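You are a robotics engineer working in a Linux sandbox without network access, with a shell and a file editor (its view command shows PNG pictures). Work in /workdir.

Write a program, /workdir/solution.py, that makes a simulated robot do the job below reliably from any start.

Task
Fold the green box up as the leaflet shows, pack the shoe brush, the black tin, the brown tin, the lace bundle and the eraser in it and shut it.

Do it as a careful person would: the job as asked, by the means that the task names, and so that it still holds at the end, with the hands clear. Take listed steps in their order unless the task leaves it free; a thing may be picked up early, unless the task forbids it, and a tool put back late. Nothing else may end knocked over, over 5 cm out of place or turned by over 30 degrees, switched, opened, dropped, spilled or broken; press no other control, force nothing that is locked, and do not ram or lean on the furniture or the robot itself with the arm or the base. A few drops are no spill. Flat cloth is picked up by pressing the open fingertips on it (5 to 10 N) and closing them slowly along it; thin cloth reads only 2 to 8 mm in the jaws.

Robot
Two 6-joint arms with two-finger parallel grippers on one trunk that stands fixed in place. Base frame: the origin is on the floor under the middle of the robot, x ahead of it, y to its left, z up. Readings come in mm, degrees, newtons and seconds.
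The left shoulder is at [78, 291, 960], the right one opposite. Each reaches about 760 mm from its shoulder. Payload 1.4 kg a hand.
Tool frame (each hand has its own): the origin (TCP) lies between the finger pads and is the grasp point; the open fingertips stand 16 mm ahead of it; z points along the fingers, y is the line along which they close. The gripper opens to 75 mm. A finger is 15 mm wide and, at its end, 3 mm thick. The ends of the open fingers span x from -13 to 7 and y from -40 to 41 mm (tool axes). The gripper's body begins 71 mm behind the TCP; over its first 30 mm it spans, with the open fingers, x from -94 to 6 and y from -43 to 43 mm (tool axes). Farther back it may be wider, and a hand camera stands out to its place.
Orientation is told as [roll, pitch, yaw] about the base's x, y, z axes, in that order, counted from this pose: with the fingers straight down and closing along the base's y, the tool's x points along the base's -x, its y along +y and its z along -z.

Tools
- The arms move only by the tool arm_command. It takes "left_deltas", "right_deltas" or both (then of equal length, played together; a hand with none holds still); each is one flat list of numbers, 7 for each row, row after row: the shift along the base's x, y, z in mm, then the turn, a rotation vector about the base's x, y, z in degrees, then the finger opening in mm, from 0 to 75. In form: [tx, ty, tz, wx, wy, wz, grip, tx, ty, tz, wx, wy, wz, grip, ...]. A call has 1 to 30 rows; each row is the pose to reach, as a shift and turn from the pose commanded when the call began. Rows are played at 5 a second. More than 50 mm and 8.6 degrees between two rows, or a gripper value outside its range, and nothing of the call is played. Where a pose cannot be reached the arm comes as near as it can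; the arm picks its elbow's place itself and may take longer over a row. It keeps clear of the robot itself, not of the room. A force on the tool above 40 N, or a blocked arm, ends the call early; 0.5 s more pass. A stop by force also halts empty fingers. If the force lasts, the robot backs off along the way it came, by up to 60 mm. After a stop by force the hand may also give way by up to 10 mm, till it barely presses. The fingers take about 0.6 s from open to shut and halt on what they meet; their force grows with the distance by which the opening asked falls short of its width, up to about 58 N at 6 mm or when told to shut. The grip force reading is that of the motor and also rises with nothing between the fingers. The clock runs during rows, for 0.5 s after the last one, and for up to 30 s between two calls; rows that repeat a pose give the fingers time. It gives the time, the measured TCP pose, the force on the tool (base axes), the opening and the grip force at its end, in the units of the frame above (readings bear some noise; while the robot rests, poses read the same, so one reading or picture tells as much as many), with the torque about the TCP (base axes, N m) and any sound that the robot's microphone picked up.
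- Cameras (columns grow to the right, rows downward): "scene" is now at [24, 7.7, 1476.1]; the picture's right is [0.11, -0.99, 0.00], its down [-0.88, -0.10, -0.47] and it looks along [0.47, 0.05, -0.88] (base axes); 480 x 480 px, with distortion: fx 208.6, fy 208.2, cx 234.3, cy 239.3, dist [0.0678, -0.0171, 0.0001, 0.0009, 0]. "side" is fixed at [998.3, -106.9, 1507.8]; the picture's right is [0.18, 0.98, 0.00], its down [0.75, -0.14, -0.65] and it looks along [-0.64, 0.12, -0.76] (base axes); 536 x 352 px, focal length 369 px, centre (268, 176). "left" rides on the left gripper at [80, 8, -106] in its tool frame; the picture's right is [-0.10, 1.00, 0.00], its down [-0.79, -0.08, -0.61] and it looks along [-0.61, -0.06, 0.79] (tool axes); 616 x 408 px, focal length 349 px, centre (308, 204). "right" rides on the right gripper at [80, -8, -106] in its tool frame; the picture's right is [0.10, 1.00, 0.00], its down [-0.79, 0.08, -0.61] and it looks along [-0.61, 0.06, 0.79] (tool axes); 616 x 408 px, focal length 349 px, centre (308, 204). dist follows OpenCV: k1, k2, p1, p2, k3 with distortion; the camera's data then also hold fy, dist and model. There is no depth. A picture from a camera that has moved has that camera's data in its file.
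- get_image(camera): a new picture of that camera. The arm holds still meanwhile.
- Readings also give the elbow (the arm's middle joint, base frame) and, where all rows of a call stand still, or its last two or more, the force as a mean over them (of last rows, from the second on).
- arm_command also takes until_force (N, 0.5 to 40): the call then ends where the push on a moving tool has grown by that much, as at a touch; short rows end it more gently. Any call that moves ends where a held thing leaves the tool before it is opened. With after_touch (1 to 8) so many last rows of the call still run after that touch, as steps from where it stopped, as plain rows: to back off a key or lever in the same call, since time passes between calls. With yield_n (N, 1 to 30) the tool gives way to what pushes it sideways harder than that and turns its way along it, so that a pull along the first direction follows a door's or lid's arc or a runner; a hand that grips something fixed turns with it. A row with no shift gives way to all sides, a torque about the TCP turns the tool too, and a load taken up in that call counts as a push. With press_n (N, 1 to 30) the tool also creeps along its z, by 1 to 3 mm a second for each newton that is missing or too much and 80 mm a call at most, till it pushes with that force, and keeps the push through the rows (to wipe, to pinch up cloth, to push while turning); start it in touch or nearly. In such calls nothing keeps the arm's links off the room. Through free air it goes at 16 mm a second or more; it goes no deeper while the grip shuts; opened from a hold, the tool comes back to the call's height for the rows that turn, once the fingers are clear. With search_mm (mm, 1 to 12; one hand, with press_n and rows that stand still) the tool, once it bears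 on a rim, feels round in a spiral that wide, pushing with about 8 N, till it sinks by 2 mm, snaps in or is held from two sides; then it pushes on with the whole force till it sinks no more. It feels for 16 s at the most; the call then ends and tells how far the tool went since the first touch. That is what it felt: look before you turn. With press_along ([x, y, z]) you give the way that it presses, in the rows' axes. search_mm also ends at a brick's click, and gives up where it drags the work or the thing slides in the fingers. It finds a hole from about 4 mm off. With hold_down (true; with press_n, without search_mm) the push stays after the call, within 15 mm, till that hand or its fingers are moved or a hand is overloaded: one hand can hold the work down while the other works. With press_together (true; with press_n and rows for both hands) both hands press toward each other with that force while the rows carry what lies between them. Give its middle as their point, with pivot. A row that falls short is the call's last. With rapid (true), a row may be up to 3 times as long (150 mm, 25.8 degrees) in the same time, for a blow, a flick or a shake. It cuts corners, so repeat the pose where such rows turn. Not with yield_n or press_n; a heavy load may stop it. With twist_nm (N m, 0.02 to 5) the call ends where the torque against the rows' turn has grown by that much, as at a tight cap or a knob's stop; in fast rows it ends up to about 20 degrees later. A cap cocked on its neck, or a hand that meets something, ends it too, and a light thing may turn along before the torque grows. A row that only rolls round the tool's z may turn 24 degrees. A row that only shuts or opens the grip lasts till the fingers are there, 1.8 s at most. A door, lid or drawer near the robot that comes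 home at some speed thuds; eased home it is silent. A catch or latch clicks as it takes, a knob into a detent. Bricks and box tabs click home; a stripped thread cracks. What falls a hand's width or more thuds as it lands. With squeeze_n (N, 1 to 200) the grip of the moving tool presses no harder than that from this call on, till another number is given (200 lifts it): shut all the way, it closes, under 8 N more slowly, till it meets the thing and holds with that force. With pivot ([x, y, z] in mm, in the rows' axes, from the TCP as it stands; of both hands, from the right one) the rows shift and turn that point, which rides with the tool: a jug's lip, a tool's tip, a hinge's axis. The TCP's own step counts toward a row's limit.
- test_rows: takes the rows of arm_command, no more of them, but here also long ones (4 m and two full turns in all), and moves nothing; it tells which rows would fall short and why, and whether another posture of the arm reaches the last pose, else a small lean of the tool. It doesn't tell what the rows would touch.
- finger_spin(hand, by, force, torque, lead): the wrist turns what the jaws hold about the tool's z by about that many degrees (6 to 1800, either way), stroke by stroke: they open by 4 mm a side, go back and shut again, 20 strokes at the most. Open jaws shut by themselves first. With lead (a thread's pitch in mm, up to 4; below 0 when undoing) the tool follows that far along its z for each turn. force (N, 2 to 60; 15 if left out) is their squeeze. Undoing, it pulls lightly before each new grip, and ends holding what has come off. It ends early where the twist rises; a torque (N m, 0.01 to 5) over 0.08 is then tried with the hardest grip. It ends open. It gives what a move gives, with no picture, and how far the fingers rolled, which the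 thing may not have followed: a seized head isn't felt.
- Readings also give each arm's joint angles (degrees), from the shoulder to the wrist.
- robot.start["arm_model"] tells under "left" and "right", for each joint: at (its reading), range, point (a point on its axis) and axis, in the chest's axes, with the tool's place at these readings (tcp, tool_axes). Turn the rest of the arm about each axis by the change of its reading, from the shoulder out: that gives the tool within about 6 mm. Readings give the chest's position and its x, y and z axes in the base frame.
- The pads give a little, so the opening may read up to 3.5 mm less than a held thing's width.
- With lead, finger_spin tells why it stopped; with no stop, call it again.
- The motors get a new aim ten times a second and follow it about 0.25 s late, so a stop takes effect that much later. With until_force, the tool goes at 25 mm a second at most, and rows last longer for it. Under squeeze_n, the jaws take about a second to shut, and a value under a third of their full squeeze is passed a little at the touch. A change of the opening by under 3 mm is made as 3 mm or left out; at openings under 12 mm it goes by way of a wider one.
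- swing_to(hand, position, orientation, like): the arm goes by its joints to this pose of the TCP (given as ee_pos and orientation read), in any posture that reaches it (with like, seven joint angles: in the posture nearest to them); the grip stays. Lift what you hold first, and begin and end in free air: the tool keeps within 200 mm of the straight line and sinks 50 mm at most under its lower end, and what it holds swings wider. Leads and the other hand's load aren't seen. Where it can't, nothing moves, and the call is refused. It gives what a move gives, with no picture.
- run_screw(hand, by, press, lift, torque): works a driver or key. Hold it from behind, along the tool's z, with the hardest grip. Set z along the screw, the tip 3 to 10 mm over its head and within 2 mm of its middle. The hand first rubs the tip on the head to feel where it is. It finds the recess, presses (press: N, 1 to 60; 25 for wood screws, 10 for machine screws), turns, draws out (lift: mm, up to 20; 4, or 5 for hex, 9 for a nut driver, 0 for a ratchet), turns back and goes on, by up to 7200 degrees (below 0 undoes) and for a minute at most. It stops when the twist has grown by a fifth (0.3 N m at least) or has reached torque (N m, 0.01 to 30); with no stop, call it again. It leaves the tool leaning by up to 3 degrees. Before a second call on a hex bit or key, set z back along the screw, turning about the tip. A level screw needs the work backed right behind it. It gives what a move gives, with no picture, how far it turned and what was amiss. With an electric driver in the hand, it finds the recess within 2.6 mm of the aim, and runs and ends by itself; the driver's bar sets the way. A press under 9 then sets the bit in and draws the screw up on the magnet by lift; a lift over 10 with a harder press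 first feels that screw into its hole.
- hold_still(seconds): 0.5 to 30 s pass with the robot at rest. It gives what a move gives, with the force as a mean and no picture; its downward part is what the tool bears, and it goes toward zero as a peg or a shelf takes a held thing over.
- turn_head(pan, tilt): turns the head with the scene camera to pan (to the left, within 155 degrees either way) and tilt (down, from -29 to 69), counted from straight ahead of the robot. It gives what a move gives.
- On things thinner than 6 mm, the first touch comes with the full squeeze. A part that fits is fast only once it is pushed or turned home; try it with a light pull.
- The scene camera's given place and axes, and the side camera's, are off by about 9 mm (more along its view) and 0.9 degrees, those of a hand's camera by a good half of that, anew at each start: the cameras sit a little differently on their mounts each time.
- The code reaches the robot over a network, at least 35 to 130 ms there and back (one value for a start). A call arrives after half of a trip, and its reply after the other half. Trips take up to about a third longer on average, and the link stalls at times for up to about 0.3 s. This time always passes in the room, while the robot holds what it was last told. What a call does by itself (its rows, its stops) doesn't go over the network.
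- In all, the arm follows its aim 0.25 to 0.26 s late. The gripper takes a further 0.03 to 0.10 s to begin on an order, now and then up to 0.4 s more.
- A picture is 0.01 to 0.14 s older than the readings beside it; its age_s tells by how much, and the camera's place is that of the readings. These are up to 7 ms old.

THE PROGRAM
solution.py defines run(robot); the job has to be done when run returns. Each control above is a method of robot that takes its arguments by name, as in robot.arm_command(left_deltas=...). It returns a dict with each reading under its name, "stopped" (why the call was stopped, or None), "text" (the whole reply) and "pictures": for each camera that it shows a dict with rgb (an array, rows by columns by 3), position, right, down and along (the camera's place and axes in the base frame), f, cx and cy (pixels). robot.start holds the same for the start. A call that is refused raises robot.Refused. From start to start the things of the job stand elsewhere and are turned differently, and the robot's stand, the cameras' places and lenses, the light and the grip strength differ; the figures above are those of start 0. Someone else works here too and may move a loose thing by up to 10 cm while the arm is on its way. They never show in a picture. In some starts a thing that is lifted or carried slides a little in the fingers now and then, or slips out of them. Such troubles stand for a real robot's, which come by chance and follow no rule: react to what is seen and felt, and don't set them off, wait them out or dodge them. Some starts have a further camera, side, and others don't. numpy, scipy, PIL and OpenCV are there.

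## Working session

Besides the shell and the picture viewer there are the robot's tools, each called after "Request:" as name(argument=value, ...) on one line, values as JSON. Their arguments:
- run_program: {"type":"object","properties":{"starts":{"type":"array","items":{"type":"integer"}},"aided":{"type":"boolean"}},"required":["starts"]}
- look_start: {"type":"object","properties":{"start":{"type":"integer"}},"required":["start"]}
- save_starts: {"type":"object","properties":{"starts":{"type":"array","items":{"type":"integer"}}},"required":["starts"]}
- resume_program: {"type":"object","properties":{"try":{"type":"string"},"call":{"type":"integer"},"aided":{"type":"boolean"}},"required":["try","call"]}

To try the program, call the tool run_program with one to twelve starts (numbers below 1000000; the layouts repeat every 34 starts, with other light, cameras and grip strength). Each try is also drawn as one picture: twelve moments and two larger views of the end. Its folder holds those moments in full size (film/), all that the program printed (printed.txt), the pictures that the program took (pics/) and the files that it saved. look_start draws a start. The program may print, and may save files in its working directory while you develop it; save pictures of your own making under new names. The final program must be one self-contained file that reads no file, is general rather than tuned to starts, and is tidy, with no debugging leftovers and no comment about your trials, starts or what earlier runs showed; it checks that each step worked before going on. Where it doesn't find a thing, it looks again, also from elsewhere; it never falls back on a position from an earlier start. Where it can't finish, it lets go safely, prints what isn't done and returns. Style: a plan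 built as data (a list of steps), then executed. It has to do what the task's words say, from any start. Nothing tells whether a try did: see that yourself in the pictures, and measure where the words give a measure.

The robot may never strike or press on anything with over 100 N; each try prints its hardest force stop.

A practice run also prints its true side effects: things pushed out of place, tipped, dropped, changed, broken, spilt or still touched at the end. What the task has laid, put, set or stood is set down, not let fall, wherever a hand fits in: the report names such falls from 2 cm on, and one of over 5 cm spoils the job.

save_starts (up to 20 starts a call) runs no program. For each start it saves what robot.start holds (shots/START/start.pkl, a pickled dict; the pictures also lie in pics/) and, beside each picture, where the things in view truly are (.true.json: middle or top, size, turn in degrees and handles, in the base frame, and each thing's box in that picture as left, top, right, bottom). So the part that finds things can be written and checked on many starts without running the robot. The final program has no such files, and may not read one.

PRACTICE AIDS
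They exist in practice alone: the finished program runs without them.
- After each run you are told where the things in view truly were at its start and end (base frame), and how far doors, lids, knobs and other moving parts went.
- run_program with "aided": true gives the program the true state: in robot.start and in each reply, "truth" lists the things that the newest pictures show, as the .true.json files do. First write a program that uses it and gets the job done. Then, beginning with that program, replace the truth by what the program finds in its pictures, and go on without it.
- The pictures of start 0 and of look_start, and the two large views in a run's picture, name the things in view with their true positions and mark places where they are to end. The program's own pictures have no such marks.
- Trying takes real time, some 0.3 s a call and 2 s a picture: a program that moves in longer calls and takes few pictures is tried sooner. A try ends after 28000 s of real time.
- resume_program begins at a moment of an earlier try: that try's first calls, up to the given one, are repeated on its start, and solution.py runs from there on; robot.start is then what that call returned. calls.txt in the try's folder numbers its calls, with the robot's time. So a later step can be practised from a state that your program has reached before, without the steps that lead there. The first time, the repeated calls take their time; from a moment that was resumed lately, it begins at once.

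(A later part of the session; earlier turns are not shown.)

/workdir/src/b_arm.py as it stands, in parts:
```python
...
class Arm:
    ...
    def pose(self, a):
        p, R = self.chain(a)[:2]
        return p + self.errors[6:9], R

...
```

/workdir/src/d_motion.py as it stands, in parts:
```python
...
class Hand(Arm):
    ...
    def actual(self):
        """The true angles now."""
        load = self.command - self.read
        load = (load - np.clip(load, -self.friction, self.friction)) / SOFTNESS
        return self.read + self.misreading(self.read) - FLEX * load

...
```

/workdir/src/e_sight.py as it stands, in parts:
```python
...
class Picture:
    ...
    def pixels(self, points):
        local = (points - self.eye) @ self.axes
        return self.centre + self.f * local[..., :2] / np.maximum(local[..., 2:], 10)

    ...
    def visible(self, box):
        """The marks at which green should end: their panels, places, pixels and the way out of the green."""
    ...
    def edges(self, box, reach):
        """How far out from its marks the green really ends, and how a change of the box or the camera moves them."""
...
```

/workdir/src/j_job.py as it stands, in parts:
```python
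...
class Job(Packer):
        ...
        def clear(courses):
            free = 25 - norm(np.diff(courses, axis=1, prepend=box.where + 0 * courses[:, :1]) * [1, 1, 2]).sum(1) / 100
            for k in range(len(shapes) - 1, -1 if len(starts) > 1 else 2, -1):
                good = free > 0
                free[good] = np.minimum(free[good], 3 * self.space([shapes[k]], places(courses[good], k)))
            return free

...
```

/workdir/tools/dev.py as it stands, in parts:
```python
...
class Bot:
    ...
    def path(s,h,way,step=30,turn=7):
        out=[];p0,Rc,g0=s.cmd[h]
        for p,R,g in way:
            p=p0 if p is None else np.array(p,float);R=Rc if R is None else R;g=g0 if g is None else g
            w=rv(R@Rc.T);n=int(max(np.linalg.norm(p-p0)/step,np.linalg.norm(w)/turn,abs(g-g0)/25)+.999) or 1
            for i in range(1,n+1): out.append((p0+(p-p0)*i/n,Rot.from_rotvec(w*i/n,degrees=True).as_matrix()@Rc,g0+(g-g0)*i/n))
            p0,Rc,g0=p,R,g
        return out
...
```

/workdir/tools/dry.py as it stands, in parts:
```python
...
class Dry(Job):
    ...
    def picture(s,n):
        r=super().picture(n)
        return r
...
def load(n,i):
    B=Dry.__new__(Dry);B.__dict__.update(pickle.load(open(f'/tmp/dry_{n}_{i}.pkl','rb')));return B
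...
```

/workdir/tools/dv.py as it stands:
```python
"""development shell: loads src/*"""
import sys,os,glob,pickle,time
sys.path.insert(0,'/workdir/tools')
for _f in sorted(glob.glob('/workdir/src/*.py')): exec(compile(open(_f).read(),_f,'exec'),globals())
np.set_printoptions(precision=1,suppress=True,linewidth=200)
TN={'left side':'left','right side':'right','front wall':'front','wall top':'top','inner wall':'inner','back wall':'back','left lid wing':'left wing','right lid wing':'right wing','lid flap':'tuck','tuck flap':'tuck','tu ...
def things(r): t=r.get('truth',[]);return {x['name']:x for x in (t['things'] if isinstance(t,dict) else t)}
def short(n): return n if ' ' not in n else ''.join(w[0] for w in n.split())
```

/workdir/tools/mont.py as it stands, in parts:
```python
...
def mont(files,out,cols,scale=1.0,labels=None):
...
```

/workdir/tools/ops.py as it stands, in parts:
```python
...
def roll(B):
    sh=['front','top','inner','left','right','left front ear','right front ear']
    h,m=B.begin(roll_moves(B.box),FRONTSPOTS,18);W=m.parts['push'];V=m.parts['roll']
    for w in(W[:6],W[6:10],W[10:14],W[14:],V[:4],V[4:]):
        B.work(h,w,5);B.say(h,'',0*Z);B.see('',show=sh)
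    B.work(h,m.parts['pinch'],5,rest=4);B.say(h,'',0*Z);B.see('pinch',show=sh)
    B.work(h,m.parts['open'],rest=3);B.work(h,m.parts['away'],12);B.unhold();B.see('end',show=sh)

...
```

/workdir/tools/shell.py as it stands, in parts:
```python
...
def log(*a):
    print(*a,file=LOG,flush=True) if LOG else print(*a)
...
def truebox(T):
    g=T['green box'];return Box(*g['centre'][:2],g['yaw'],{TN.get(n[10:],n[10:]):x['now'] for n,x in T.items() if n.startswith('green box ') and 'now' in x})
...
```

Request:
run_program(starts=[2,12,1,3], aided=true)

```text
start 2: the program ran to its end; ended at 414 s after 269 calls; force stops 0; side effects: none; picture: runs/070_start2/film.png
truly, at the start (base frame, mm): green box middle [299.0, 164.0, 741.0], turned 66.0 degrees; shoe brush middle [590.0, -86.0, 760.0], turned -47.0 degrees; green box inside top [298.0, 165.0, 743.0], turned 66.0 degrees; black tin middle [630.0, 12.0, 759.0], turned -47.0 degrees; brown tin middle [691.0, -54.0, 759.0], turned -47.0 degrees; lace bundle middle [490.0, -124.0, 758.0], turned -47.0 degrees; eraser middle [557.0, -196.0, 759.0], turned -47.0 degrees; green box front wall middle [408.0, 116.0, 741.0], turned to -0.0 degrees (shut 90.0, open 0.0); green box left side middle [248.0, 47.0, 741.0], turned to 0.0 degrees (shut 90.0, open 0.0); green box wall top middle [435.0, 104.0, 741.0], turned to -0.0 degrees (shut 90.0, open 0.0); green box left front ear middle [355.0, -1.0, 741.0], turned to -0.0 degrees (shut 90.0, open 0.0); green box back wall middle [191.0, 212.0, 741.0], turned to -0.0 degrees (shut 90.0, open 0.0); green box right side middle [351.0, 281.0, 741.0], turned to 0.0 degrees (shut 90.0, open 0.0); green box inner wall middle [462.0, 92.0, 741.0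], turned to -0.0 degrees (shut 90.0, open 0.0); green box left back ear middle [140.0, 94.0, 741.0], turned to 0.0 degrees (shut 90.0, open 0.0); green box right front ear middle [459.0, 234.0, 741.0], turned to -0.0 degrees (shut 90.0, open 0.0)
truly, at the end (base frame, mm): green box middle [301.0, 167.0, 741.0], turned 68.0 degrees; shoe brush middle [590.0, -86.0, 760.0], turned -47.0 degrees; green box inside top [299.0, 168.0, 743.0], turned 68.0 degrees; black tin middle [630.0, 12.0, 759.0], turned -47.0 degrees; brown tin middle [691.0, -54.0, 759.0], turned -47.0 degrees; lace bundle middle [490.0, -124.0, 758.0], turned -47.0 degrees; eraser middle [557.0, -196.0, 759.0], turned -47.0 degrees; green box left front ear middle [361.0, 4.0, 742.0], turned to 0.1 degrees (shut 90.0, open 0.0); green box left side middle [252.0, 49.0, 742.0], turned to 1.1 degrees (shut 90.0, open 0.0); green box front wall middle [410.0, 122.0, 742.0], turned to 0.0 degrees (shut 90.0, open 0.0); green box right side middle [350.0, 286.0, 742.0], turned to 1.2 degrees (shut 90.0, open 0.0); green box back wall middle [192.0, 212.0, 742.0], turned to 0.0 degrees (shut 90.0, open 0.0); green box wall top middle [438.0, 111.0, 742.0], turned to -0.0 degrees (shut 90.0, open 0.0); green box inner wall middle [465.0, 100.0, 742.0], turned to -0.0 degrees (shut 90.0, open 0.0); green box right front ear middle [458.0, 241.0, 742.0], turned to 0.0 degrees (shut 90.0, open 0.0); green box left back ear middle [143.0, 94.0, 742.0], turned to 0.1 degrees (shut 90.0, open 0.0)
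truly, parts that move: green box front wall turns from 90 (shut) to 0 (open) degrees: -0 at the start, -0 to 0.1 on the way, 0 at the end; green box left side turns from 90 (shut) to 0 (open) degrees: 0 at the start, -0.4 to 10.6 on the way, 1.1 at the end; green box wall top turns from 90 (shut) to 0 (open) degrees: -0 at the start, -0 to -0 on the way, -0 at the end; green box left front ear turns from 90 (shut) to 0 (open) degrees: -0 at the start, -0 to 0.1 on the way, 0.1 at the end; green box back wall turns from 90 (shut) to 0 (open) degrees: -0 at the start, -0 to 0.1 on the way, 0 at the end; green box right side turns from 90 (shut) to 0 (open) degrees: 0 at the start, 0 to 12.2 on the way, 1.2 at the end; green box inner wall turns from 90 (shut) to 0 (open) degrees: -0 at the start, -0 to -0 on the way, -0 at the end; green box left back ear turns from 90 (shut) to 0 (open) degrees: 0 at the start, 0 to 0.1 on the way, 0.1 at the end
crash at 18 t=414 real=721

start 12: the program ran to its end; ended at 374 s after 251 calls; force stops 1, the hardest at 40 N; side effects: none; picture: runs/070_start12/film.png
truly, at the start (base frame, mm): green box middle [339.0, 81.0, 741.0], turned 39.0 degrees; shoe brush middle [586.0, -159.0, 760.0], turned -49.0 degrees; green box inside top [338.0, 82.0, 743.0], turned 39.0 degrees; black tin middle [628.0, -63.0, 759.0], turned -49.0 degrees; brown tin middle [687.0, -131.0, 759.0], turned -49.0 degrees; lace bundle middle [484.0, -194.0, 758.0], turned -49.0 degrees; eraser middle [548.0, -268.0, 759.0], turned -49.0 degrees; green box left side middle [239.0, 0.0, 741.0], turned to 0.0 degrees (shut 90.0, open 0.0); green box back wall middle [264.0, 173.0, 741.0], turned to -0.0 degrees (shut 90.0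, open 0.0); green box left back ear middle [165.0, 92.0, 741.0], turned to 0.0 degrees (shut 90.0, open 0.0); green box left front ear middle [313.0, -91.0, 741.0], turned to -0.0 degrees (shut 90.0, open 0.0); green box front wall middle [413.0, -11.0, 741.0], turned to -0.0 degrees (shut 90.0, open 0.0); green box right side middle [438.0, 161.0, 741.0], turned to 0.0 degrees (shut 90.0, open 0.0); green box right back ear middle [364.0, 253.0, 741.0], turned to 0.0 degrees (shut 90.0, open 0.0); green box lid middle [193.0, 261.0, 741.0], turned to 0.0 degrees (shut 90.0, open 0.0); green box wall top middle [432.0, -34.0, 741.0], turned to -0.0 degrees (shut 90.0, open 0.0)
truly, at the end (base frame, mm): green box middle [341.0, 84.0, 741.0], turned 40.0 degrees; shoe brush middle [586.0, -159.0, 760.0], turned -49.0 degrees; green box inside top [340.0, 85.0, 743.0], turned 40.0 degrees; black tin middle [628.0, -63.0, 759.0], turned -49.0 degrees; brown tin middle [687.0, -131.0, 759.0], turned -49.0 degrees; lace bundle middle [484.0, -194.0, 758.0], turned -49.0 degrees; eraser middle [548.0, -268.0, 759.0], turned -49.0 degrees; green box left side middle [243.0, 2.0, 742.0], turned to 1.2 degrees (shut 90.0, open 0.0); green box left front ear middle [318.0, -88.0, 742.0], turned to 0.0 degrees (shut 90.0, open 0.0); green box back wall middle [266.0, 175.0, 742.0], turned to 0.0 degrees (shut 90.0, open 0.0); green box right side middle [440.0, 166.0, 742.0], turned to 0.3 degrees (shut 90.0, open 0.0); green box front wall middle [417.0, -7.0, 742.0], turned to 0.1 degrees (shut 90.0, open 0.0); green box left back ear middle [168.0, 92.0, 742.0], turned to 0.1 degrees (shut 90.0, open 0.0); green box right back ear middle [365.0, 256.0, 742.0], turned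 to 0.0 degrees (shut 90.0, open 0.0); green box wall top middle [436.0, -30.0, 742.0], turned to -0.0 degrees (shut 90.0, open 0.0); green box right front ear middle [515.0, 75.0, 742.0], turned to 0.1 degrees (shut 90.0, open 0.0)
truly, parts that move: green box left side turns from 90 (shut) to 0 (open) degrees: 0 at the start, 0 to 12.3 on the way, 1.2 at the end; green box back wall turns from 90 (shut) to 0 (open) degrees: -0 at the start, -0 to 0.1 on the way, 0 at the end; green box left back ear turns from 90 (shut) to 0 (open) degrees: 0 at the start, 0 to 0.1 on the way, 0.1 at the end; green box left front ear turns from 90 (shut) to 0 (open) degrees: -0 at the start, -0 to -0 on the way, 0 at the end; green box front wall turns from 90 (shut) to 0 (open) degrees: -0 at the start, -0 to 0.1 on the way, 0.1 at the end; green box right side turns from 90 (shut) to 0 (open) degrees: 0 at the start, 0 to 9.3 on the way, 0.3 at the end; green box right back ear turns from 90 (shut) to 0 (open) degrees: 0 at the start, 0 to 0.1 on the way, 0 at the end; green box lid turns from 90 (shut) to 0 (open) degrees: 0 at the start, -0.1 to 0 on the way, -0 at the end
crash at 18 t=374 real=657

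start 1: the program ran to its end; ended at 443 s after 307 calls; force stops 0; side effects: none; picture: runs/070_start1/film.png
truly, at the start (base frame, mm): green box middle [345.0, 188.0, 741.0], turned 59.0 degrees; shoe brush middle [599.0, -74.0, 760.0], turned -45.0 degrees; green box inside top [344.0, 189.0, 743.0], turned 59.0 degrees; black tin middle [635.0, 25.0, 759.0], turned -45.0 degrees; brown tin middle [698.0, -39.0, 759.0], turned -45.0 degrees; lace bundle middle [500.0, -116.0, 758.0], turned -45.0 degrees; eraser middle [569.0, -186.0, 759.0], turned -45.0 degrees; green box left side middle [279.0, 78.0, 741.0], turned to 0.0 degrees (shut 90.0, open 0.0); green box back wall middle [244.0, 249.0, 741.0], turned to -0.0 degrees (shut 90.0, open 0.0); green box left back ear middle [178.0, 139.0, 741.0], turned to 0.0 degrees (shut 90.0, open 0.0); green box front wall middle [447.0, 127.0, 741.0], turned to -0.0 degrees (shut 90.0, open 0.0); green box left front ear middle [380.0, 17.0, 741.0], turned to -0.0 degrees (shut 90.0, open 0.0); green box wall top middle [472.0, 111.0, 741.0], turned to -0.0 degrees (shut 90.0, open 0.0); green box right side middle [411.0, 298.0, 741.0], turned to 0.0 degrees (shut 90.0, open 0.0); green box right back ear middle [311.0, 358.0, 741.0], turned to 0.0 degrees (shut 90.0, open 0.0); green box inner wall middle [497.0, 96.0, 741.0], turned to -0.0 degrees (shut 90.0, open 0.0)
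truly, at the end (base frame, mm): green box middle [347.0, 186.0, 741.0], turned 59.0 degrees; shoe brush middle [599.0, -74.0, 760.0], turned -45.0 degrees; green box inside top [345.0, 187.0, 743.0], turned 59.0 degrees; black tin middle [635.0, 25.0, 759.0], turned -45.0 degrees; brown tin middle [698.0, -39.0, 759.0], turned -45.0 degrees; lace bundle middle [500.0, -116.0, 758.0], turned -45.0 degrees; eraser middle [569.0, -186.0, 759.0], turned -45.0 degrees; green box left front ear middle [382.0, 16.0, 742.0], turned to 0.0 degrees (shut 90.0, open 0.0); green box front wall middle [449.0, 126.0, 742.0], turned to 0.0 degrees (shut 90.0, open 0.0); green box left side middle [281.0, 76.0, 742.0], turned to 1.3 degrees (shut 90.0, open 0.0); green box wall top middle [474.0, 110.0, 742.0], turned to -0.0 degrees (shut 90.0, open 0.0); green box right side middle [412.0, 296.0, 742.0], turned to 1.2 degrees (shut 90.0, open 0.0); green box right front ear middle [513.0, 236.0, 742.0], turned to 0.0 degrees (shut 90.0, open 0.0); green box inner wall middle [499.0, 95.0, 742.0], turned to -0.0 degrees (shut 90.0, open 0.0); green box back wall middle [245.0, 246.0, 741.0], turned to 0.0 degrees (shut 90.0, open 0.0); green box left back ear middle [180.0, 136.0, 742.0], turned to 0.1 degrees (shut 90.0, open 0.0)
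truly, parts that move: green box left side turns from 90 (shut) to 0 (open) degrees: 0 at the start, -0.1 to 13 on the way, 1.3 at the end; green box back wall turns from 90 (shut) to 0 (open) degrees: -0 at the start, -0 to 0.1 on the way, 0 at the end; green box left back ear turns from 90 (shut) to 0 (open) degrees: 0 at the start, 0 to 0.1 on the way, 0.1 at the end; green box front wall turns from 90 (shut) to 0 (open) degrees: -0 at the start, -0 to -0 on the way, 0 at the end; green box left front ear turns from 90 (shut) to 0 (open) degrees: -0 at the start, -0 to -0 on the way, 0 at the end; green box wall top turns from 90 (shut) to 0 (open) degrees: -0 at the start, -0 to -0 on the way, -0 at the end; green box right side turns from 90 (shut) to 0 (open) degrees: 0 at the start, 0 to 11.9 on the way, 1.2 at the end; green box right back ear turns from 90 (shut) to 0 (open) degrees: 0 at the start, 0 to 0 on the way, 0 at the end
crash at 18 t=443 real=760

start 3: the program ran to its end; ended at 397 s after 263 calls; force stops 0; side effects: none; picture: runs/070_start3/film.png
truly, at the start (base frame, mm): green box middle [342.0, 208.0, 741.0], turned 81.0 degrees; shoe brush middle [614.0, -18.0, 760.0], turned -44.0 degrees; green box inside top [340.0, 208.0, 743.0], turned 81.0 degrees; black tin middle [647.0, 82.0, 759.0], turned -44.0 degrees; brown tin middle [712.0, 19.0, 759.0], turned -44.0 degrees; lace bundle middle [515.0, -62.0, 758.0], turned -44.0 degrees; eraser middle [586.0, -130.0, 759.0], turned -44.0 degrees; green box back wall middle [225.0, 226.0, 741.0], turned to -0.0 degrees (shut 90.0, open 0.0); green box left side middle [322.0, 81.0, 741.0], turned to 0.0 degrees (shut 90.0, open 0.0); green box left back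 ear middle [206.0, 99.0, 741.0], turned to 0.0 degrees (shut 90.0, open 0.0); yellow left-foot shoe last middle [501.0, -627.0, 1074.0], turned 141.0 degrees; green box front wall middle [459.0, 189.0, 741.0], turned to -0.0 degrees (shut 90.0, open 0.0); green box right side middle [362.0, 334.0, 741.0], turned to 0.0 degrees (shut 90.0, open 0.0); green box left front ear middle [438.0, 63.0, 741.0], turned to -0.0 degrees (shut 90.0, open 0.0); green box right back ear middle [246.0, 352.0, 741.0], turned to 0.0 degrees (shut 90.0, open 0.0); green box lid middle [114.0, 243.0, 741.0], turned to -0.0 degrees (shut 90.0, open 0.0)
truly, at the end (base frame, mm): green box middle [343.0, 215.0, 741.0], turned 80.0 degrees; shoe brush middle [614.0, -18.0, 760.0], turned -44.0 degrees; green box inside top [341.0, 216.0, 743.0], turned 80.0 degrees; black tin middle [647.0, 82.0, 759.0], turned -44.0 degrees; brown tin middle [712.0, 19.0, 759.0], turned -44.0 degrees; lace bundle middle [515.0, -62.0, 758.0], turned -44.0 degrees; eraser middle [586.0, -130.0, 759.0], turned -44.0 degrees; green box right side middle [365.0, 342.0, 742.0], turned to 0.2 degrees (shut 90.0, open 0.0); green box left side middle [321.0, 89.0, 742.0], turned to 0.0 degrees (shut 90.0, open 0.0); green box right front ear middle [481.0, 321.0, 742.0], turned to 0.1 degrees (shut 90.0, open 0.0); green box left front ear middle [437.0, 69.0, 742.0], turned to 0.1 degrees (shut 90.0, open 0.0); green box front wall middle [460.0, 195.0, 742.0], turned to 0.1 degrees (shut 90.0, open 0.0); green box wall top middle [489.0, 190.0, 742.0], turned to -0.0 degrees (shut 90.0, open 0.0); green box right back ear middle [249.0, 362.0, 742.0], turned to 0.0 degrees (shut 90.0, open 0.0); green box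 back wall middle [227.0, 236.0, 742.0], turned to 0.0 degrees (shut 90.0, open 0.0); green box left back ear middle [205.0, 109.0, 742.0], turned to 0.1 degrees (shut 90.0, open 0.0)
truly, parts that move: green box back wall turns from 90 (shut) to 0 (open) degrees: -0 at the start, -0 to 0.1 on the way, 0 at the end; green box left side turns from 90 (shut) to 0 (open) degrees: 0 at the start, -0.3 to 0.1 on the way, 0 at the end; green box left back ear turns from 90 (shut) to 0 (open) degrees: 0 at the start, 0 to 0.1 on the way, 0.1 at the end; green box front wall turns from 90 (shut) to 0 (open) degrees: -0 at the start, -0 to 0.1 on the way, 0.1 at the end; green box right side turns from 90 (shut) to 0 (open) degrees: 0 at the start, 0 to 11.1 on the way, 0.2 at the end; green box left front ear turns from 90 (shut) to 0 (open) degrees: -0 at the start, -0 to 0.1 on the way, 0.1 at the end; green box right back ear turns from 90 (shut) to 0 (open) degrees: 0 at the start, 0 to 0 on the way, 0 at the end; green box lid turns from 90 (shut) to 0 (open) degrees: -0 at the start, -0.1 to -0 on the way, -0 at the end
crash at 18 t=397 real=693
```

```bash
cd /workdir; for n in 2 12 1 3; do echo == $n; grep -v "spot\|miss\|^ *File\|Traceback\|^   *!" runs/070_start$n/log.txt | cut -c1-170; done
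```

```text
== 2
  #56 ready [299. 164.  66.] e [-2.   0.3  0.2] 
l 0 1 (0, -18) hold [-40. -20.] 18 down 8.5,1.1 (7.9,1.6) met -0.8,1.1 (-2.4,2.0) 0.5 dev9 up -1.6,10.0 (-2.8,9.7) fold 8 z 741.0 dev9
l -35 1 (0, 20) hold [ -0. -60.] 15 down 9.4,2.5 (8.1,1.8) met -0.6,3.5 (-3.3,1.7) 0.8 dev7 up -1.3,10.9 (-4.0,10.1) fold 8 z 741.0 dev8
l -35 1 (0, 0) hold [ -0. -60.] 18 down 8.3,1.0 (9.1,1.3) met -0.5,3.1 (-1.7,1.7) 0.6 dev8 up -1.3,12.0 (-2.5,11.2) fold 10 z 741.0 dev9
l 0 1 (12, 0) hold [-40. -20.] 18 down 8.0,2.3 (7.5,1.9) met -0.8,3.8 (-2.0,2.2) 0.8 dev9 up -1.8,14.0 (-2.9,12.9) fold 11 z 741.0 dev9
l 35 1 (0, 0) hold [ -0. -20.] 18 down 7.7,3.2 (6.4,1.6) met -0.6,2.5 (-3.1,2.3) 0.5 dev8 up -1.6,12.7 (-3.9,13.1) fold 12 z 741.0 dev9
l -35 1 (0, 0) hold [ -0. -60.] 18 down 6.2,0.7 (5.8,1.3) met -0.6,2.9 (-2.6,1.6) 0.7 dev8 up -1.5,11.6 (-3.4,10.9) fold 11 z 741.0 dev9
r -35 -1 (12, 0) hold [40. 20.] 15 down 12.2,2.2 (12.1,2.6) met -0.8,2.2 (-1.2,2.9) 0.8 dev13
   a move was cut short: stopped in row 6 (right hand): the arm was block
r -70 1 (0, -18) hold [ 40. -20.] 18 down 10.6,6.2 (10.1,3.7) met -1.9,5.8 (-1.3,3.7) 0.6 dev12
   a move was cut short: stopped in row 7 (right hand): the arm was block
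r -70 -1 (0, 0) hold [  0. -20.] 18 down 9.5,1.4 (9.3,1.9) met -0.7,2.9 (-1.1,2.6) 0.7 dev13
   a move was cut short: stopped in row 6 (right hand): the arm was block
r -70 -1 (0, 0) hold [  0. -20.] 15 down 10.4,1.4 (10.1,2.1) met -0.8,2.3 (-0.9,2.2) 0.7 dev13
   a move was cut short: stopped in row 6 (right hand): the arm was block
r -70 1 (0, -18) hold [  0. -20.] 15 down 14.1,6.0 (14.3,3.1) met -1.8,5.8 (-3.1,3.7) 0.6 dev12 up -83.7,58.3 (-86.4,59.7) fold 0 z 741.0 dev1
   slip
r -70 -1 (0, -18) hold [  0. -20.] 15 down 9.3,-0.1 (7.9,1.7) met -1.0,0.8 (-2.5,1.8) 0.7 dev10 up -1.8,13.3 (-3.4,11.8) fold 11 z 741.0 dev10
    B.save(i+1 if last>i else last+1)
    ~~~~~~^^^^^^^^^^^^^^^^^^^^^^^^^^^
    pickle.dump({k:v for k,v in s.__dict__.items() if k not in('robot','last','move_now')}|dict(_n=s.robot.n,_T=s.robot.T),open(f'state_{i}.pkl','wb'))
    ~~~~~~~~~~~^^^^^^^^^^^^^^^^^^^^^^^^^^^^^^^^^^^^^^^^^^^^^^^^^^^^^^^^^^^^^^^^^^^^^^^^^^^^^^^^^^^^^^^^^^^^^^^^^^^^^^^^^^^^^^^^^^^^^^^^^^^^^^^^^^^^^^^^
AttributeError: Can't get local object 'hook.<locals>.<lambda>'

== 12
  #58 ready [339.  81.  39.] e [-4.1  1.4  0.6] 
l 0 1 (0, 0) hold [-0. 60.] 18 down 7.1,1.0 (7.5,1.3) met -0.7,1.1 (-2.7,1.7) 0.7 dev8 up -1.5,10.1 (-3.0,11.1) fold 9 z 741.0 dev8
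l -70 1 (0, 0) hold [ -0. -20.] 15 down 7.0,0.9 (7.5,1.8) met -0.8,1.2 (-2.7,1.9) 0.8 dev8 up -1.5,9.8 (-3.2,11.3) fold 9 z 741.0 dev9
l -70 1 (0, 0) hold [-40. -60.] 15 down 6.1,0.6 (6.3,1.7) met -0.8,0.9 (-3.9,1.9) 0.8 dev8 up -1.5,9.0 (-4.5,11.3) fold 9 z 741.0 dev9
l 35 1 (0, 0) hold [-40.  20.] 18 down 7.7,3.1 (7.2,1.1) met -0.7,3.0 (-3.6,1.4) 0.6 dev7 up -1.6,13.2 (-3.9,11.1) fold 9 z 741.0 dev8
l 0 1 (24, 0) hold [-0. 20.] 18 down 7.9,1.3 (8.2,2.1) met -0.4,1.7 (-2.2,2.0) 0.8 dev8 up -1.3,10.0 (-2.6,10.8) fold 9 z 741.0 dev8
l -35 1 (0, 0) hold [-0. 20.] 18 down 6.9,1.0 (6.7,1.3) met -0.7,1.2 (-2.7,1.6) 0.8 dev8 up -1.4,9.6 (-3.2,10.9) fold 9 z 741.0 dev9
r -35 -1 (0, -18) hold [40. 20.] 18 down 13.9,3.4 (13.4,3.6) met -0.6,2.8 (-1.4,3.5) 0.6 dev12 up -2.1,14.5 (-2.5,15.0) fold 12 z 741.0 dev13
r -35 -1 (0, -18) hold [ 0. 20.] 18 down 14.2,3.4 (13.1,3.6) met -0.6,2.7 (-2.2,3.5) 0.6 dev13 up -1.8,12.9 (-3.2,13.7) fold 11 z 741.0 dev13
r -70 -1 (0, -18) hold [  0. -20.] 15 down 13.2,2.5 (12.7,2.9) met -0.6,1.3 (-1.7,3.6) 0.8 dev13 up -1.8,12.4 (-2.5,14.0) fold 12 z 741.0 dev13
   a move was cut short: stopped in row 4 (left hand): the force on the t
r -35 -1 (0, -18) hold [ 0. 20.] 15 down 13.1,3.6 (12.4,4.0) met -0.5,2.7 (-0.7,3.8) 0.6 dev13 up -1.9,13.5 (-1.9,14.2) fold 12 z 741.0 dev13
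    B.save(i+1 if last>i else last+1)
    ~~~~~~^^^^^^^^^^^^^^^^^^^^^^^^^^^
    pickle.dump({k:v for k,v in s.__dict__.items() if k not in('robot','last','move_now')}|dict(_n=s.robot.n,_T=s.robot.T),open(f'state_{i}.pkl','wb'))
    ~~~~~~~~~~~^^^^^^^^^^^^^^^^^^^^^^^^^^^^^^^^^^^^^^^^^^^^^^^^^^^^^^^^^^^^^^^^^^^^^^^^^^^^^^^^^^^^^^^^^^^^^^^^^^^^^^^^^^^^^^^^^^^^^^^^^^^^^^^^^^^^^^^^
AttributeError: Can't get local object 'hook.<locals>.<lambda>'

== 1
  #98 ready [345. 188.  59.] e [-14.8   0.9   0.1] 
l -35 1 (0, 20) hold [ -0. -60.] 15 down 10.2,2.3 (9.5,2.9) met -0.6,3.3 (-3.2,2.7) 0.8 dev7 up -1.7,13.3 (-4.6,13.4) fold 11 z 741.0 dev8
l -70 1 (0, 0) hold [ -0. -20.] 15 down 9.0,1.3 (9.6,2.9) met -0.7,1.8 (-1.7,3.3) 0.8 dev8 up -1.7,11.5 (-2.0,12.9) fold 11 z 741.0 dev8
l -70 1 (24, 0) hold [ -0. -60.] 18 down 10.4,6.5 (10.6,3.6) met -0.6,3.7 (-2.5,4.1) 0.8 dev8 up -1.6,14.0 (-2.8,14.4) fold 12 z 741.0 dev8
l -35 1 (12, 0) hold [-40. -60.] 18 down 11.3,2.2 (11.5,3.1) met -0.5,2.9 (-1.6,3.7) 0.8 dev8 up -1.7,12.7 (-2.5,13.5) fold 12 z 741.0 dev8
l -35 1 (12, 0) hold [-40. -60.] 18 down 10.8,2.1 (11.7,3.5) met -0.6,2.8 (-1.3,3.6) 0.8 dev8 up -1.6,12.3 (-2.1,13.2) fold 11 z 741.0 dev9
l 0 1 (0, 0) hold [-40. -20.] 18 down 10.4,2.3 (10.0,2.5) met -0.6,2.8 (-2.4,3.1) 0.5 dev8 up -1.7,11.9 (-2.9,12.5) fold 11 z 741.0 dev8
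r -35 -1 (0, -18) hold [ 40. -20.] 15 down 11.4,2.3 (11.4,2.5) met -0.4,1.0 (0.6,2.7) 0.5 dev13
   a move was cut short: stopped in row 6 (right hand): the arm was block
r -70 -1 (0, -18) hold [ 40. -60.] 18 down 9.7,1.7 (9.4,2.4) met -0.2,1.4 (0.4,2.4) 0.8 dev12 up -1.6,14.6 (-1.0,14.9) fold 13 z 741.0 dev12
r -70 -1 (0, -18) hold [  0. -20.] 15 down 11.2,1.3 (11.0,2.4) met -0.2,1.8 (0.5,2.3) 0.8 dev11
   a move was cut short: stopped in row 6 (right hand): the arm was block
r -35 -1 (0, -18) hold [ 0. 20.] 15 down 8.5,2.6 (8.8,2.6) met -0.3,1.0 (0.5,2.9) 0.5 dev14 up -1.6,15.0 (-0.1,14.1) fold 12 z 741.0 dev13
r -70 -1 (0, 0) hold [  0. -20.] 15 down 8.4,1.8 (9.4,2.6) met -0.4,2.1 (1.6,2.8) 0.8 dev14
   a move was cut short: stopped in row 6 (right hand): the arm was block
r -70 -1 (0, -18) hold [ 40. -60.] 15 down 10.1,1.5 (10.4,2.2) met -0.2,1.8 (0.9,2.5) 0.8 dev12 up -1.3,12.3 (-0.2,12.6) fold 11 z 741.0 dev13
    B.save(i+1 if last>i else last+1)
    ~~~~~~^^^^^^^^^^^^^^^^^^^^^^^^^^^
    pickle.dump({k:v for k,v in s.__dict__.items() if k not in('robot','last','move_now')}|dict(_n=s.robot.n,_T=s.robot.T),open(f'state_{i}.pkl','wb'))
    ~~~~~~~~~~~^^^^^^^^^^^^^^^^^^^^^^^^^^^^^^^^^^^^^^^^^^^^^^^^^^^^^^^^^^^^^^^^^^^^^^^^^^^^^^^^^^^^^^^^^^^^^^^^^^^^^^^^^^^^^^^^^^^^^^^^^^^^^^^^^^^^^^^^
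AttributeError: Can't get local object 'hook.<locals>.<lambda>'

== 3
  #51 ready [342. 208.  81.] e [-8.4  1.4  0.9] 
l 0 1 (0, 20) hold [-40. -20.] 15 down 7.8,2.2 (7.1,3.0) met -0.7,3.0 (-2.5,3.0) 0.8 dev8 up -1.7,12.1 (-3.7,13.0) fold 10 z 741.0 dev9
l 35 1 (0, 0) hold [-40.  20.] 15 down 7.1,3.2 (7.2,2.8) met -0.6,1.9 (-1.6,3.1) 0.5 dev9 up -1.6,11.8 (-2.3,13.1) fold 11 z 741.0 dev9
l 35 1 (0, -18) hold [-40.  20.] 18 down 7.2,2.9 (7.8,2.6) met -0.9,2.7 (-1.6,3.1) 0.5 dev10 up -1.6,11.4 (-2.0,12.3) fold 10 z 741.0 dev9
l -70 1 (0, 20) hold [ -0. -20.] 15 down 7.8,1.4 (7.2,3.0) met -0.8,2.2 (-3.1,3.0) 0.8 dev8 up -1.5,10.2 (-4.0,11.8) fold 9 z 741.0 dev9
l 35 1 (0, 0) hold [ -0. -20.] 15 down 7.9,3.2 (7.3,2.8) met -0.7,2.0 (-2.5,3.0) 0.4 dev9 up -1.6,12.2 (-3.3,13.7) fold 11 z 741.0 dev9
l 0 1 (0, -18) hold [-0. 60.] 15 down 7.9,2.4 (7.9,3.0) met -0.7,1.8 (-2.0,2.9) 0.5 dev9 up -1.6,11.6 (-2.5,11.6) fold 9 z 741.0 dev10
r -35 1 (0, -18) hold [ 40. -60.] 18 down 9.5,9.3 (8.7,6.0) met -0.5,9.4 (-1.4,6.5) 0.6 dev11
   a move was cut short: stopped in row 6 (right hand): the arm was block
r -35 -1 (0, 20) hold [ 40. -60.] 18 down 10.9,4.2 (12.1,4.2) met -0.4,5.3 (-0.0,4.8) 0.8 dev12
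   a move was cut short: stopped in row 6 (right hand): the arm was block
r 0 1 (0, -18) hold [  0. -20.] 15 down 11.3,5.9 (10.3,6.8) met -0.6,8.0 (-1.3,7.4) 0.5 dev12 up -81.3,56.9 (-83.9,60.3) fold 0 z 741.0 dev1
   slip
r -35 -1 (0, 20) hold [ 40. -20.] 18 down 7.9,3.7 (9.4,4.3) met -0.4,4.2 (0.8,5.0) 0.9 dev13
   a move was cut short: stopped in row 6 (right hand): the arm was block
r 0 1 (0, 0) hold [  0. -60.] 18 down 12.5,5.6 (11.8,6.1) met -0.7,7.6 (-0.8,6.7) 0.5 dev13
   a move was cut short: stopped in row 6 (right hand): the arm was block
r 0 -1 (24, 0) hold [ 40. -20.] 15 down 11.3,5.9 (12.1,5.4) met -0.9,6.6 (-0.0,5.9) 0.8 dev12 up -72.1,53.0 (-73.7,54.6) fold 0 z 741.0 dev1
   slip
    B.save(i+1 if last>i else last+1)
    ~~~~~~^^^^^^^^^^^^^^^^^^^^^^^^^^^
    pickle.dump({k:v for k,v in s.__dict__.items() if k not in('robot','last','move_now')}|dict(_n=s.robot.n,_T=s.robot.T),open(f'state_{i}.pkl','wb'))
    ~~~~~~~~~~~^^^^^^^^^^^^^^^^^^^^^^^^^^^^^^^^^^^^^^^^^^^^^^^^^^^^^^^^^^^^^^^^^^^^^^^^^^^^^^^^^^^^^^^^^^^^^^^^^^^^^^^^^^^^^^^^^^^^^^^^^^^^^^^^^^^^^^^^
AttributeError: Can't get local object 'hook.<locals>.<lambda>'
```

```bash
cd /workdir; grep -n "r lag" runs/070_start3/detail.txt | grep -v "g0.0 |$" | sed -n '/F \[ *-\?0\. *-\?0\. *-3/,+2p' | cut -c1-200 | head -24; echo; grep "l lag" runs/070_start3/detail.txt | sed -n '/^#[0-9]* l lag [^F]*F \[ *-\?0\. *-\?0\. *-3/,+2p' | cut -c1-200 | head -6
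```

```text
#60 l lag [-0.4 -1.5 -2.8] F [ 0.  0. -3.] dev [-0.1  1.7  1.  -0.8 -0.1  0.2] g49.8 | r lag [-2.1 -2.6 -1.8] F [  0.   0. -15.] dev [  0.    5.4   3.3  -0.2 -12.   -2.8] g0.0 |
#62 l lag [ 2.  -2.6 -3.2] F [-10.   0.  -3.] dev [-2.4  1.5  2.   4.2 -8.  -2.8] g50.7 | r lag [-6.6 -3.  -1.5] F [  7.   0. -15.] dev [  0.9   4.1   2.8  -4.5 -11.   -2.2] g0.0 |
#64 l lag [ 2.5 -2.7  0.8] F [-10.4   0.    1.5] dev [-2.1 -0.3  0.5  4.9 -9.1 -2.7] g51.0 | r lag [-7.9 -3.3 -1.9] F [  7.3  -0.  -15. ] dev [  0.9   4.8   1.1  -2.9 -11.   -2.5] g0.0 |
#77 l lag [ 0.1 -1.3 -2.8] F [ 0.  0. -3.] dev [-0.   1.5  0.7 -1.7 -0.4  0.1] g49.8 | r lag [ 0.2 -4.8 -4.3] F [  0.   0. -15.] dev [ -0.1   6.6   2.1   1.5 -10.9  -1.8] g0.0 |
#79 l lag [ 1.1 -1.7 -3.4] F [-10.   0.  -3.] dev [-2.2  1.2  1.8  2.8 -8.7 -2.2] g51.0 | r lag [ 0.2 -4.6 -3.8] F [  7.  -0. -15.] dev [  1.    5.3   0.7  -4.2 -10.5  -1. ] g0.0 |
#81 l lag [ 1.2 -1.6 -0.3] F [-10.4   0.    1.5] dev [-2.  -0.4  0.7  5.1 -9.  -2.5] g51.0 | r lag [ 0.3 -4.6 -3.7] F [  7.3  -0.  -15. ] dev [  1.1   5.2   0.8  -4.5 -10.6  -1. ] g0.0 |
```

```bash
cd /workdir; grep -E "^#[0-9]+ r lag.*g(49|5[01])" runs/070_start3/detail.txt | cut -c1-190 | head -24
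```

```text
#157 r lag [ 0.5 -1.5  2.9] F [0. 0. 0.] dev [-0.3  0.3  0.1  0.1 -0.3 -0.2] g49.8 |
#163 r lag [ 1.4 -1.7 -5.7] F [ 0.  0. -3.] dev [-0.4  2.2  0.1 -1.1  1.6  0.1] g49.8 | l lag [-0.1  0.2 -0.3] F [  0.   0. -18.] dev [-0.1  4.6  2.1 -8.6  0.6  0.7] g0.0 |
#165 r lag [-1.8 -3.9 -6.5] F [10.  0. -3.] dev [  1.3   0.7  -2.5 -11.5   5.3  -1.6] g50.7 | l lag [ 1.4  0.4 -0.2] F [ -7.  -0. -18.] dev [-1.7  4.8  1.8 -8.2 -5.9 -0.4] g0.0 |
#167 r lag [0. 0. 0.] F [0. 0. 0.] dev [0. 0. 0. 0. 0. 0.] g49.8 | l lag [0. 0. 0.] F [0. 0. 0.] dev [0. 0. 0. 0. 0. 0.] g0.0 |
#175 r lag [-13.4   2.5  -3.2] F [0. 0. 0.] dev [-1.  -3.3  7.7 -7.1  1.4 -1.4] g49.8 |
#176 r lag [-1.   0.6  3.9] F [0. 0. 0.] dev [-0.1 -0.2 -0.1 -0.3  0.2 -0.2] g49.8 |
#182 r lag [ 4.6 -1.3 -4.2] F [ 0.  0. -3.] dev [ 0.2  1.9  0.4 -2.1  0.2  0.2] g49.8 | l lag [-0.4  0.1 -0.8] F [  0.   0. -18.] dev [-0.1  4.7  1.6 -9.8  6.1  1.5] g0.0 |
#184 r lag [ 0.  -2.3 -5.2] F [10.  0. -3.] dev [  2.    0.6  -2.2 -12.1   4.2   2.5] g50.7 | l lag [ 2.2  0.8 -0.6] F [ -7.  -0. -18.] dev [-1.5  4.6  2.3 -8.7  0.4  0.4] g0.0 |
#186 r lag [0. 0. 0.] F [0. 0. 0.] dev [0. 0. 0. 0. 0. 0.] g49.8 | l lag [0. 0. 0.] F [0. 0. 0.] dev [0. 0. 0. 0. 0. 0.] g0.0 |
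#192 r lag [-9.2  1.  -1.7] F [0. 0. 0.] dev [-0.2 -2.8  8.  -7.7  0.1 -2.6] g49.8 |
#193 r lag [ 2.3 -1.3  6.8] F [0. 0. 0.] dev [-0.  -0.5  0.4 -0.3  0.2  0.1] g49.8 |
#199 r lag [ 2.3 -0.4 -6.3] F [ 0.  0. -3.] dev [-0.3  2.   0.2 -1.3  2.4  0.1] g49.8 | l lag [-0.2 -1.7  0. ] F [  0.   0. -15.] dev [  0.1   2.7   0.9 -13.5   6.3   2.2] g0.0 |
#201 r lag [-1.5 -1.5 -7. ] F [10.  0. -3.] dev [  1.4   0.5  -2.1 -12.5   4.4  -1.7] g50.7 | l lag [ 4.7 -1.7  0. ] F [ -7.  -0. -15.] dev [ -1.1   2.8   0.8 -12.1   2.2   1.6] g0.0 |
#203 r lag [-76.1   0.7 -47.7] F [10.4  0.   1.5] dev [ 0.2 -1.  -0.  -0.8  0.7 -0.3] g49.8 | l lag [ 6.2 -1.1  0.1] F [ -7.3  -0.  -15. ] dev [ -1.1   2.7   1.  -12.    2.3   1.7] g0.0 |
#211 r lag [-0.5  0.2  0.7] F [0. 0. 0.] dev [ 0.2  0.1  0.2 -0.1  0.2  0.6] g49.8 |
#217 r lag [ 2.  -1.5 -4.4] F [ 0.  0. -3.] dev [ 0.2  1.8  0.8 -1.9  0.2  0.4] g49.8 | l lag [-1.8  3.6 -0.2] F [  0.   0. -18.] dev [-0.   3.9  0.5 -8.2 10.3  3.4] g0.0 |
#219 r lag [ 0.6 -1.5 -5. ] F [10. -0. -3.] dev [  2.    0.2  -1.3 -13.2   4.3   2.8] g50.7 | l lag [2.1 3.6 0.3] F [ -7.   0. -18.] dev [-1.2  4.   1.  -5.2  6.5  2.6] g0.0 |
#221 r lag [0. 0. 0.] F [0. 0. 0.] dev [0. 0. 0. 0. 0. 0.] g49.8 | l lag [0. 0. 0.] F [0. 0. 0.] dev [0. 0. 0. 0. 0. 0.] g0.0 |
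#229 r lag [-14.7   1.8  -2.9] F [0. 0. 0.] dev [-0.6 -3.4  7.9 -6.7  1.  -1.9] g49.8 |
#230 r lag [-2.5 -2.6  5.3] F [0. 0. 0.] dev [-0.1 -0.8  0.7 -1.1  0.  -0.2] g49.8 |
#236 r lag [ 4.4 -3.1 -5.8] F [ 0.  0. -3.] dev [ 0.1  2.3  0.2 -2.2  0.5 -0.1] g49.8 | l lag [ 1.9 -0.1 -0. ] F [  0.   0. -18.] dev [ 0.3  4.1  2.  -6.7 11.3  3. ] g0.0 |
#238 r lag [-0.9 -2.9 -6.5] F [10. -0. -3.] dev [  1.4   0.7  -2.4 -12.8   3.9  -2.2] g50.7 | l lag [ 5.5 -0.2  0.1] F [ -7.   0. -18.] dev [-1.2  4.1  2.3 -4.4  7.6  2.2] g0.0 |
#240 r lag [0. 0. 0.] F [0. 0. 0.] dev [0. 0. 0. 0. 0. 0.] g49.8 | l lag [0. 0. 0.] F [0. 0. 0.] dev [0. 0. 0. 0. 0. 0.] g0.0 |
#248 r lag [-11.9   2.7  -3.5] F [0. 0. 0.] dev [-0.7 -3.   7.2 -6.2  0.3  0.3] g49.8 |
```

```bash
cd /workdir; ls runs/070_start3/pics | grep png | tail -50 | tr '\n' ' '; cat tools/mont.py
```

```text
139_left.png 140_scene.png 145_scene.png 146_left.png 147_right.png 151_left.png 153_left.png 155_left.png 156_scene.png 164_scene.png 165_left.png 166_right.png 170_left.png 172_left.png 174_left.png 175_scene.png 182_scene.png 183_left.png 184_right.png 188_right.png 190_right.png 203_scene.png 204_left.png 205_right.png 209_right.png 211_right.png 221_scene.png 222_left.png 223_right.png 227_right.png 229_right.png 231_right.png 232_scene.png 239_scene.png 240_left.png 241_right.png 245_right.png 247_right.png 259_scene.png 260_left.png 261_right.png 265_right.png 267_right.png 279_scene.png 280_left.png 281_right.png 285_right.png 287_right.png 289_right.png 290_scene.png import sys
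from PIL import Image, ImageDraw
def mont(files,out,cols,scale=1.0,labels=None):
    ims=[Image.open(f).convert('RGB') if isinstance(f,str) else f for f in files]
    ims=[i.resize((int(i.width*scale),int(i.height*scale)),Image.LANCZOS) for i in ims]
    w=max(i.width for i in ims);h=max(i.height for i in ims)
    rows=(len(ims)+cols-1)//cols
    M=Image.new('RGB',(w*cols,h*rows))
    for k,i in enumerate(ims):
        M.paste(i,((k%cols)*w,(k//cols)*h))
        l=labels[k] if labels else (files[k][-40:] if isinstance(files[k],str) else str(k))
        ImageDraw.Draw(M).text(((k%cols)*w+3,(k//cols)*h+3),l,fill=(255,255,0))
    M.save(out)
if __name__=='__main__':
    mont(sys.argv[4:],sys.argv[1],int(sys.argv[2]),float(sys.argv[3]))
```

```bash
cd /workdir; R=runs/070_start3/pics; ./py tools/mont.py v/a.png 2 1 $R/265_right.png $R/267_right.png $R/247_right.png $R/279_scene.png
```

```text
(no output)
```

View /workdir/v/a.png

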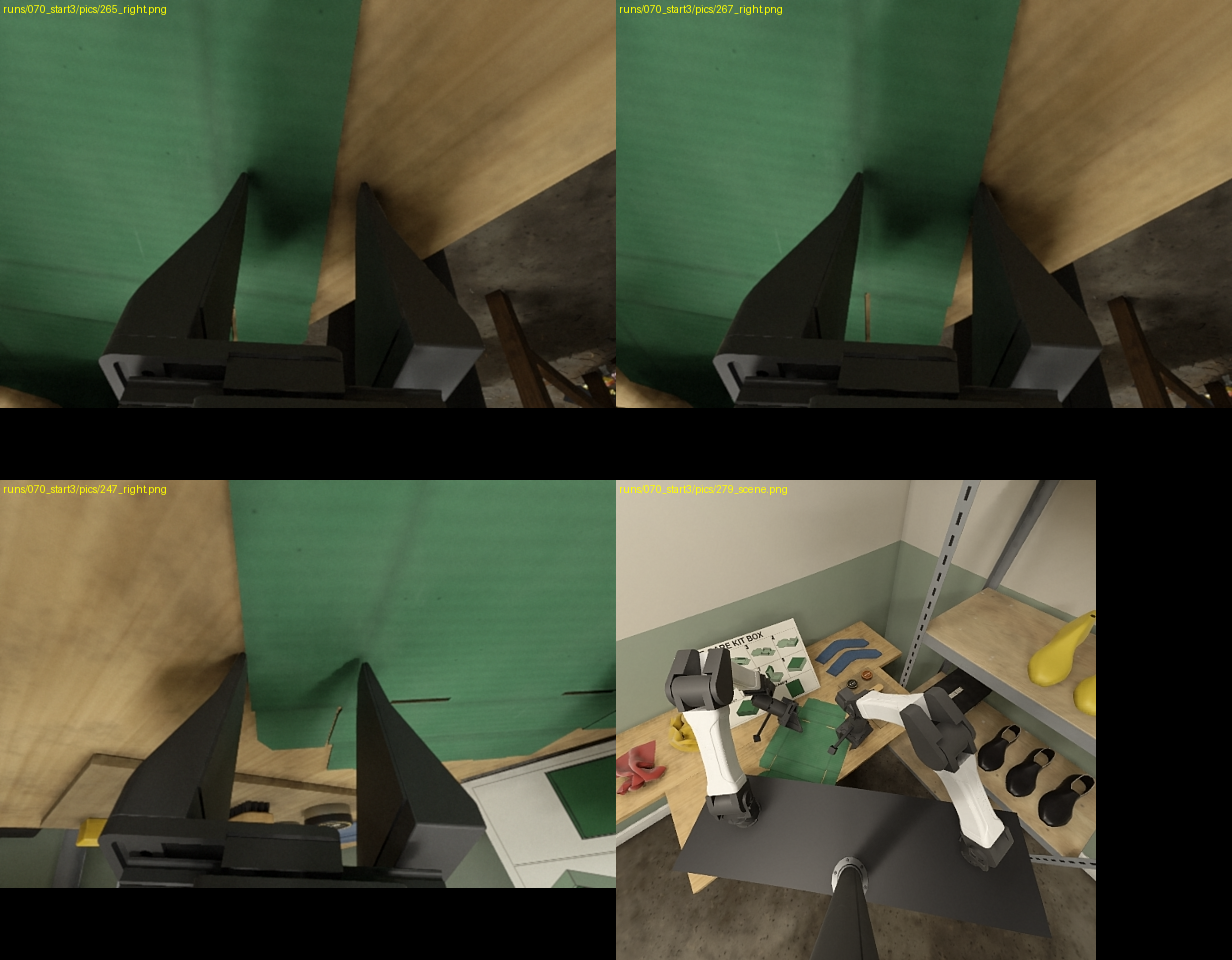

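```bash
cd /workdir; R=runs/070_start3/pics; cat $R/265_right.json | tr -d ' \n' | cut -c1-600; echo; cat > tools/rep.py <<'E'
"""offline replay of recorded pictures"""
from shell import *
from mont import mont
from PIL import Image
import json
class Rep:
    def __init__(s,run):
        s.dir=glob.glob(f'/workdir/runs/{run}')[0];s.r=pickle.load(open(s.dir+'/rec.pkl','rb'));s.start=s.r['start'];s.log=s.r['log'];s.B=Job(s)
        s.files=[f for f in sorted(glob.glob(s.dir+'/pics/*.png'),key=lambda f:int(os.path.basename(f).split('_')[0])) if not os.path.basename(f).startswith('000')][-len(s.log):]
    def index(s,n): return [int(os.path.basename(f).split('_')[0]) for f in s.files].index(n)
    def get_image(s,camera):
        f=s.files[s.i];d=json.load(open(f[:-3]+'json'));d['rgb']=np.array(Image.open(f).convert('RGB'));s.i+=1;return dict(pictures={camera:d})
    def goto(s,i):
        s.i=i;B=s.B;e=s.log[i];B.hands=B.left,B.right=copy.deepcopy(e['hands']);B.head=e['head'];B.box=e['box'] and Box(*e['box'][0],e['box'][1]);B.goods=dict(e['goods']);return B
    def pic(s,i): return s.goto(i).picture(s.log[i]['camera'])
    def box(s,i): return truebox(s.log[i]['T'])
def draw(P,box,reach=4,wire=False):
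    im=np.uint8(255*(P.rgb/255)**.8*(.6+.4*P.clear[...,None])).copy();_,_,px,nn=P.visible(box);off=P.edges(box,reach)[0]
    if wire:
        for n,p in PANELS.items():
            c=box.on(n,np.concatenate([np.linspace(a,b,12) for a,b in zip(p[3],np.roll(p[3],-1,0))]));c=c[(c-P.eye)@P.axes[:,2]>30]
            for q in P.pixels(c): cv2.circle(im,tuple(np.int32(np.clip(q,-999,1999))),1,(255,255,255),-1)
    for p,o in zip(px,off): cv2.circle(im,tuple(np.int32(p*8+.5)),9,(255,0,0) if abs(o)<2 else (255,255,0) if abs(o)<99 else (0,200,255),-1,shift=3)
    return Image.fromarray(im)
E
cat > /tmp/a.py <<'E'
from rep import *
r=Rep('070_start3');print(len(r.files),len(r.log));ims=[]
for n in(261,265,247,241):
    i=r.index(n);P=r.pic(i);B=r.B;h=B.right;ims.append(draw(P,B.box,wire=True));p,R=h.pose(h.actual());print(h.actual(),(R.T@B.box.R).round(2)[1:],[((p+R@[0,s*25,16]-B.box.origin)@B.box.R).round(1) for s in(-1,1)])
print(h.errors.round(2));print(B.left.errors.round(2))
mont(ims,'v/a.png',2,1,list('abcd'))
E
./py /tmp/a.py
```

```text
{"position":[391.7,60.1,869.4],"right":[-0.0512,-0.9873,-0.1506],"down":[-0.7948,-0.051,0.6047],"along":[-0.6046,0.1507,-0.7821],"f":348.9,"cx":308.0,"cy":204.0,"age_s":0.049}

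99 99
[  60.   -48.8   80.6   51.6    3.4 -112.2] [[-1.  -0.  -0.1]
 [ 0.1  0.  -1. ]] [array([-111.8,    2.2,   37.4]), array([-161.4,    1.9,   31. ])]
[  60.2  -46.2   82.5   47.4    3.4 -110.9] [[-1.   0.  -0.1]
 [ 0.1  0.  -1. ]] [array([-116.6,    2.1,   12.3]), array([-166.2,    2.6,    6.1])]
[ 52.5 -42.1  74.   42.2 -12.7  60.2] [[ 1.  -0.   0.1]
 [ 0.1 -0.3 -0.9]] [array([-155.5,  -38.8,    7.1]), array([-106. ,  -39. ,   13.6])]
[ 52.2 -47.5  76.5  44.5 -13.3  59.4] [[ 1.   0.   0.1]
 [ 0.1 -0.3 -0.9]] [array([-163.5,  -40.9,   37. ]), array([-114. ,  -40.8,   43.7])]
[ 0.2 -0.6  0.3  0.6 -0.5  0.2 -1.6 -0.4  3.2 11.8  1.2 -4.3  0.1 -0.4  0.2  0.   0.   0.   0.   0.  -0.   0.  -0.   0.   0.  -0.  -0. ]
[ 0.3 -0.9  0.7  2.8  0.7  0.4  5.2 -0.5  0.7 -4.8  1.3  4.9  0.6  0.1 -0.  -0.  -0.  -0.  -0.1 -0.1  0.   0.   0.   0.   0.1 -0.3  0. ]
```

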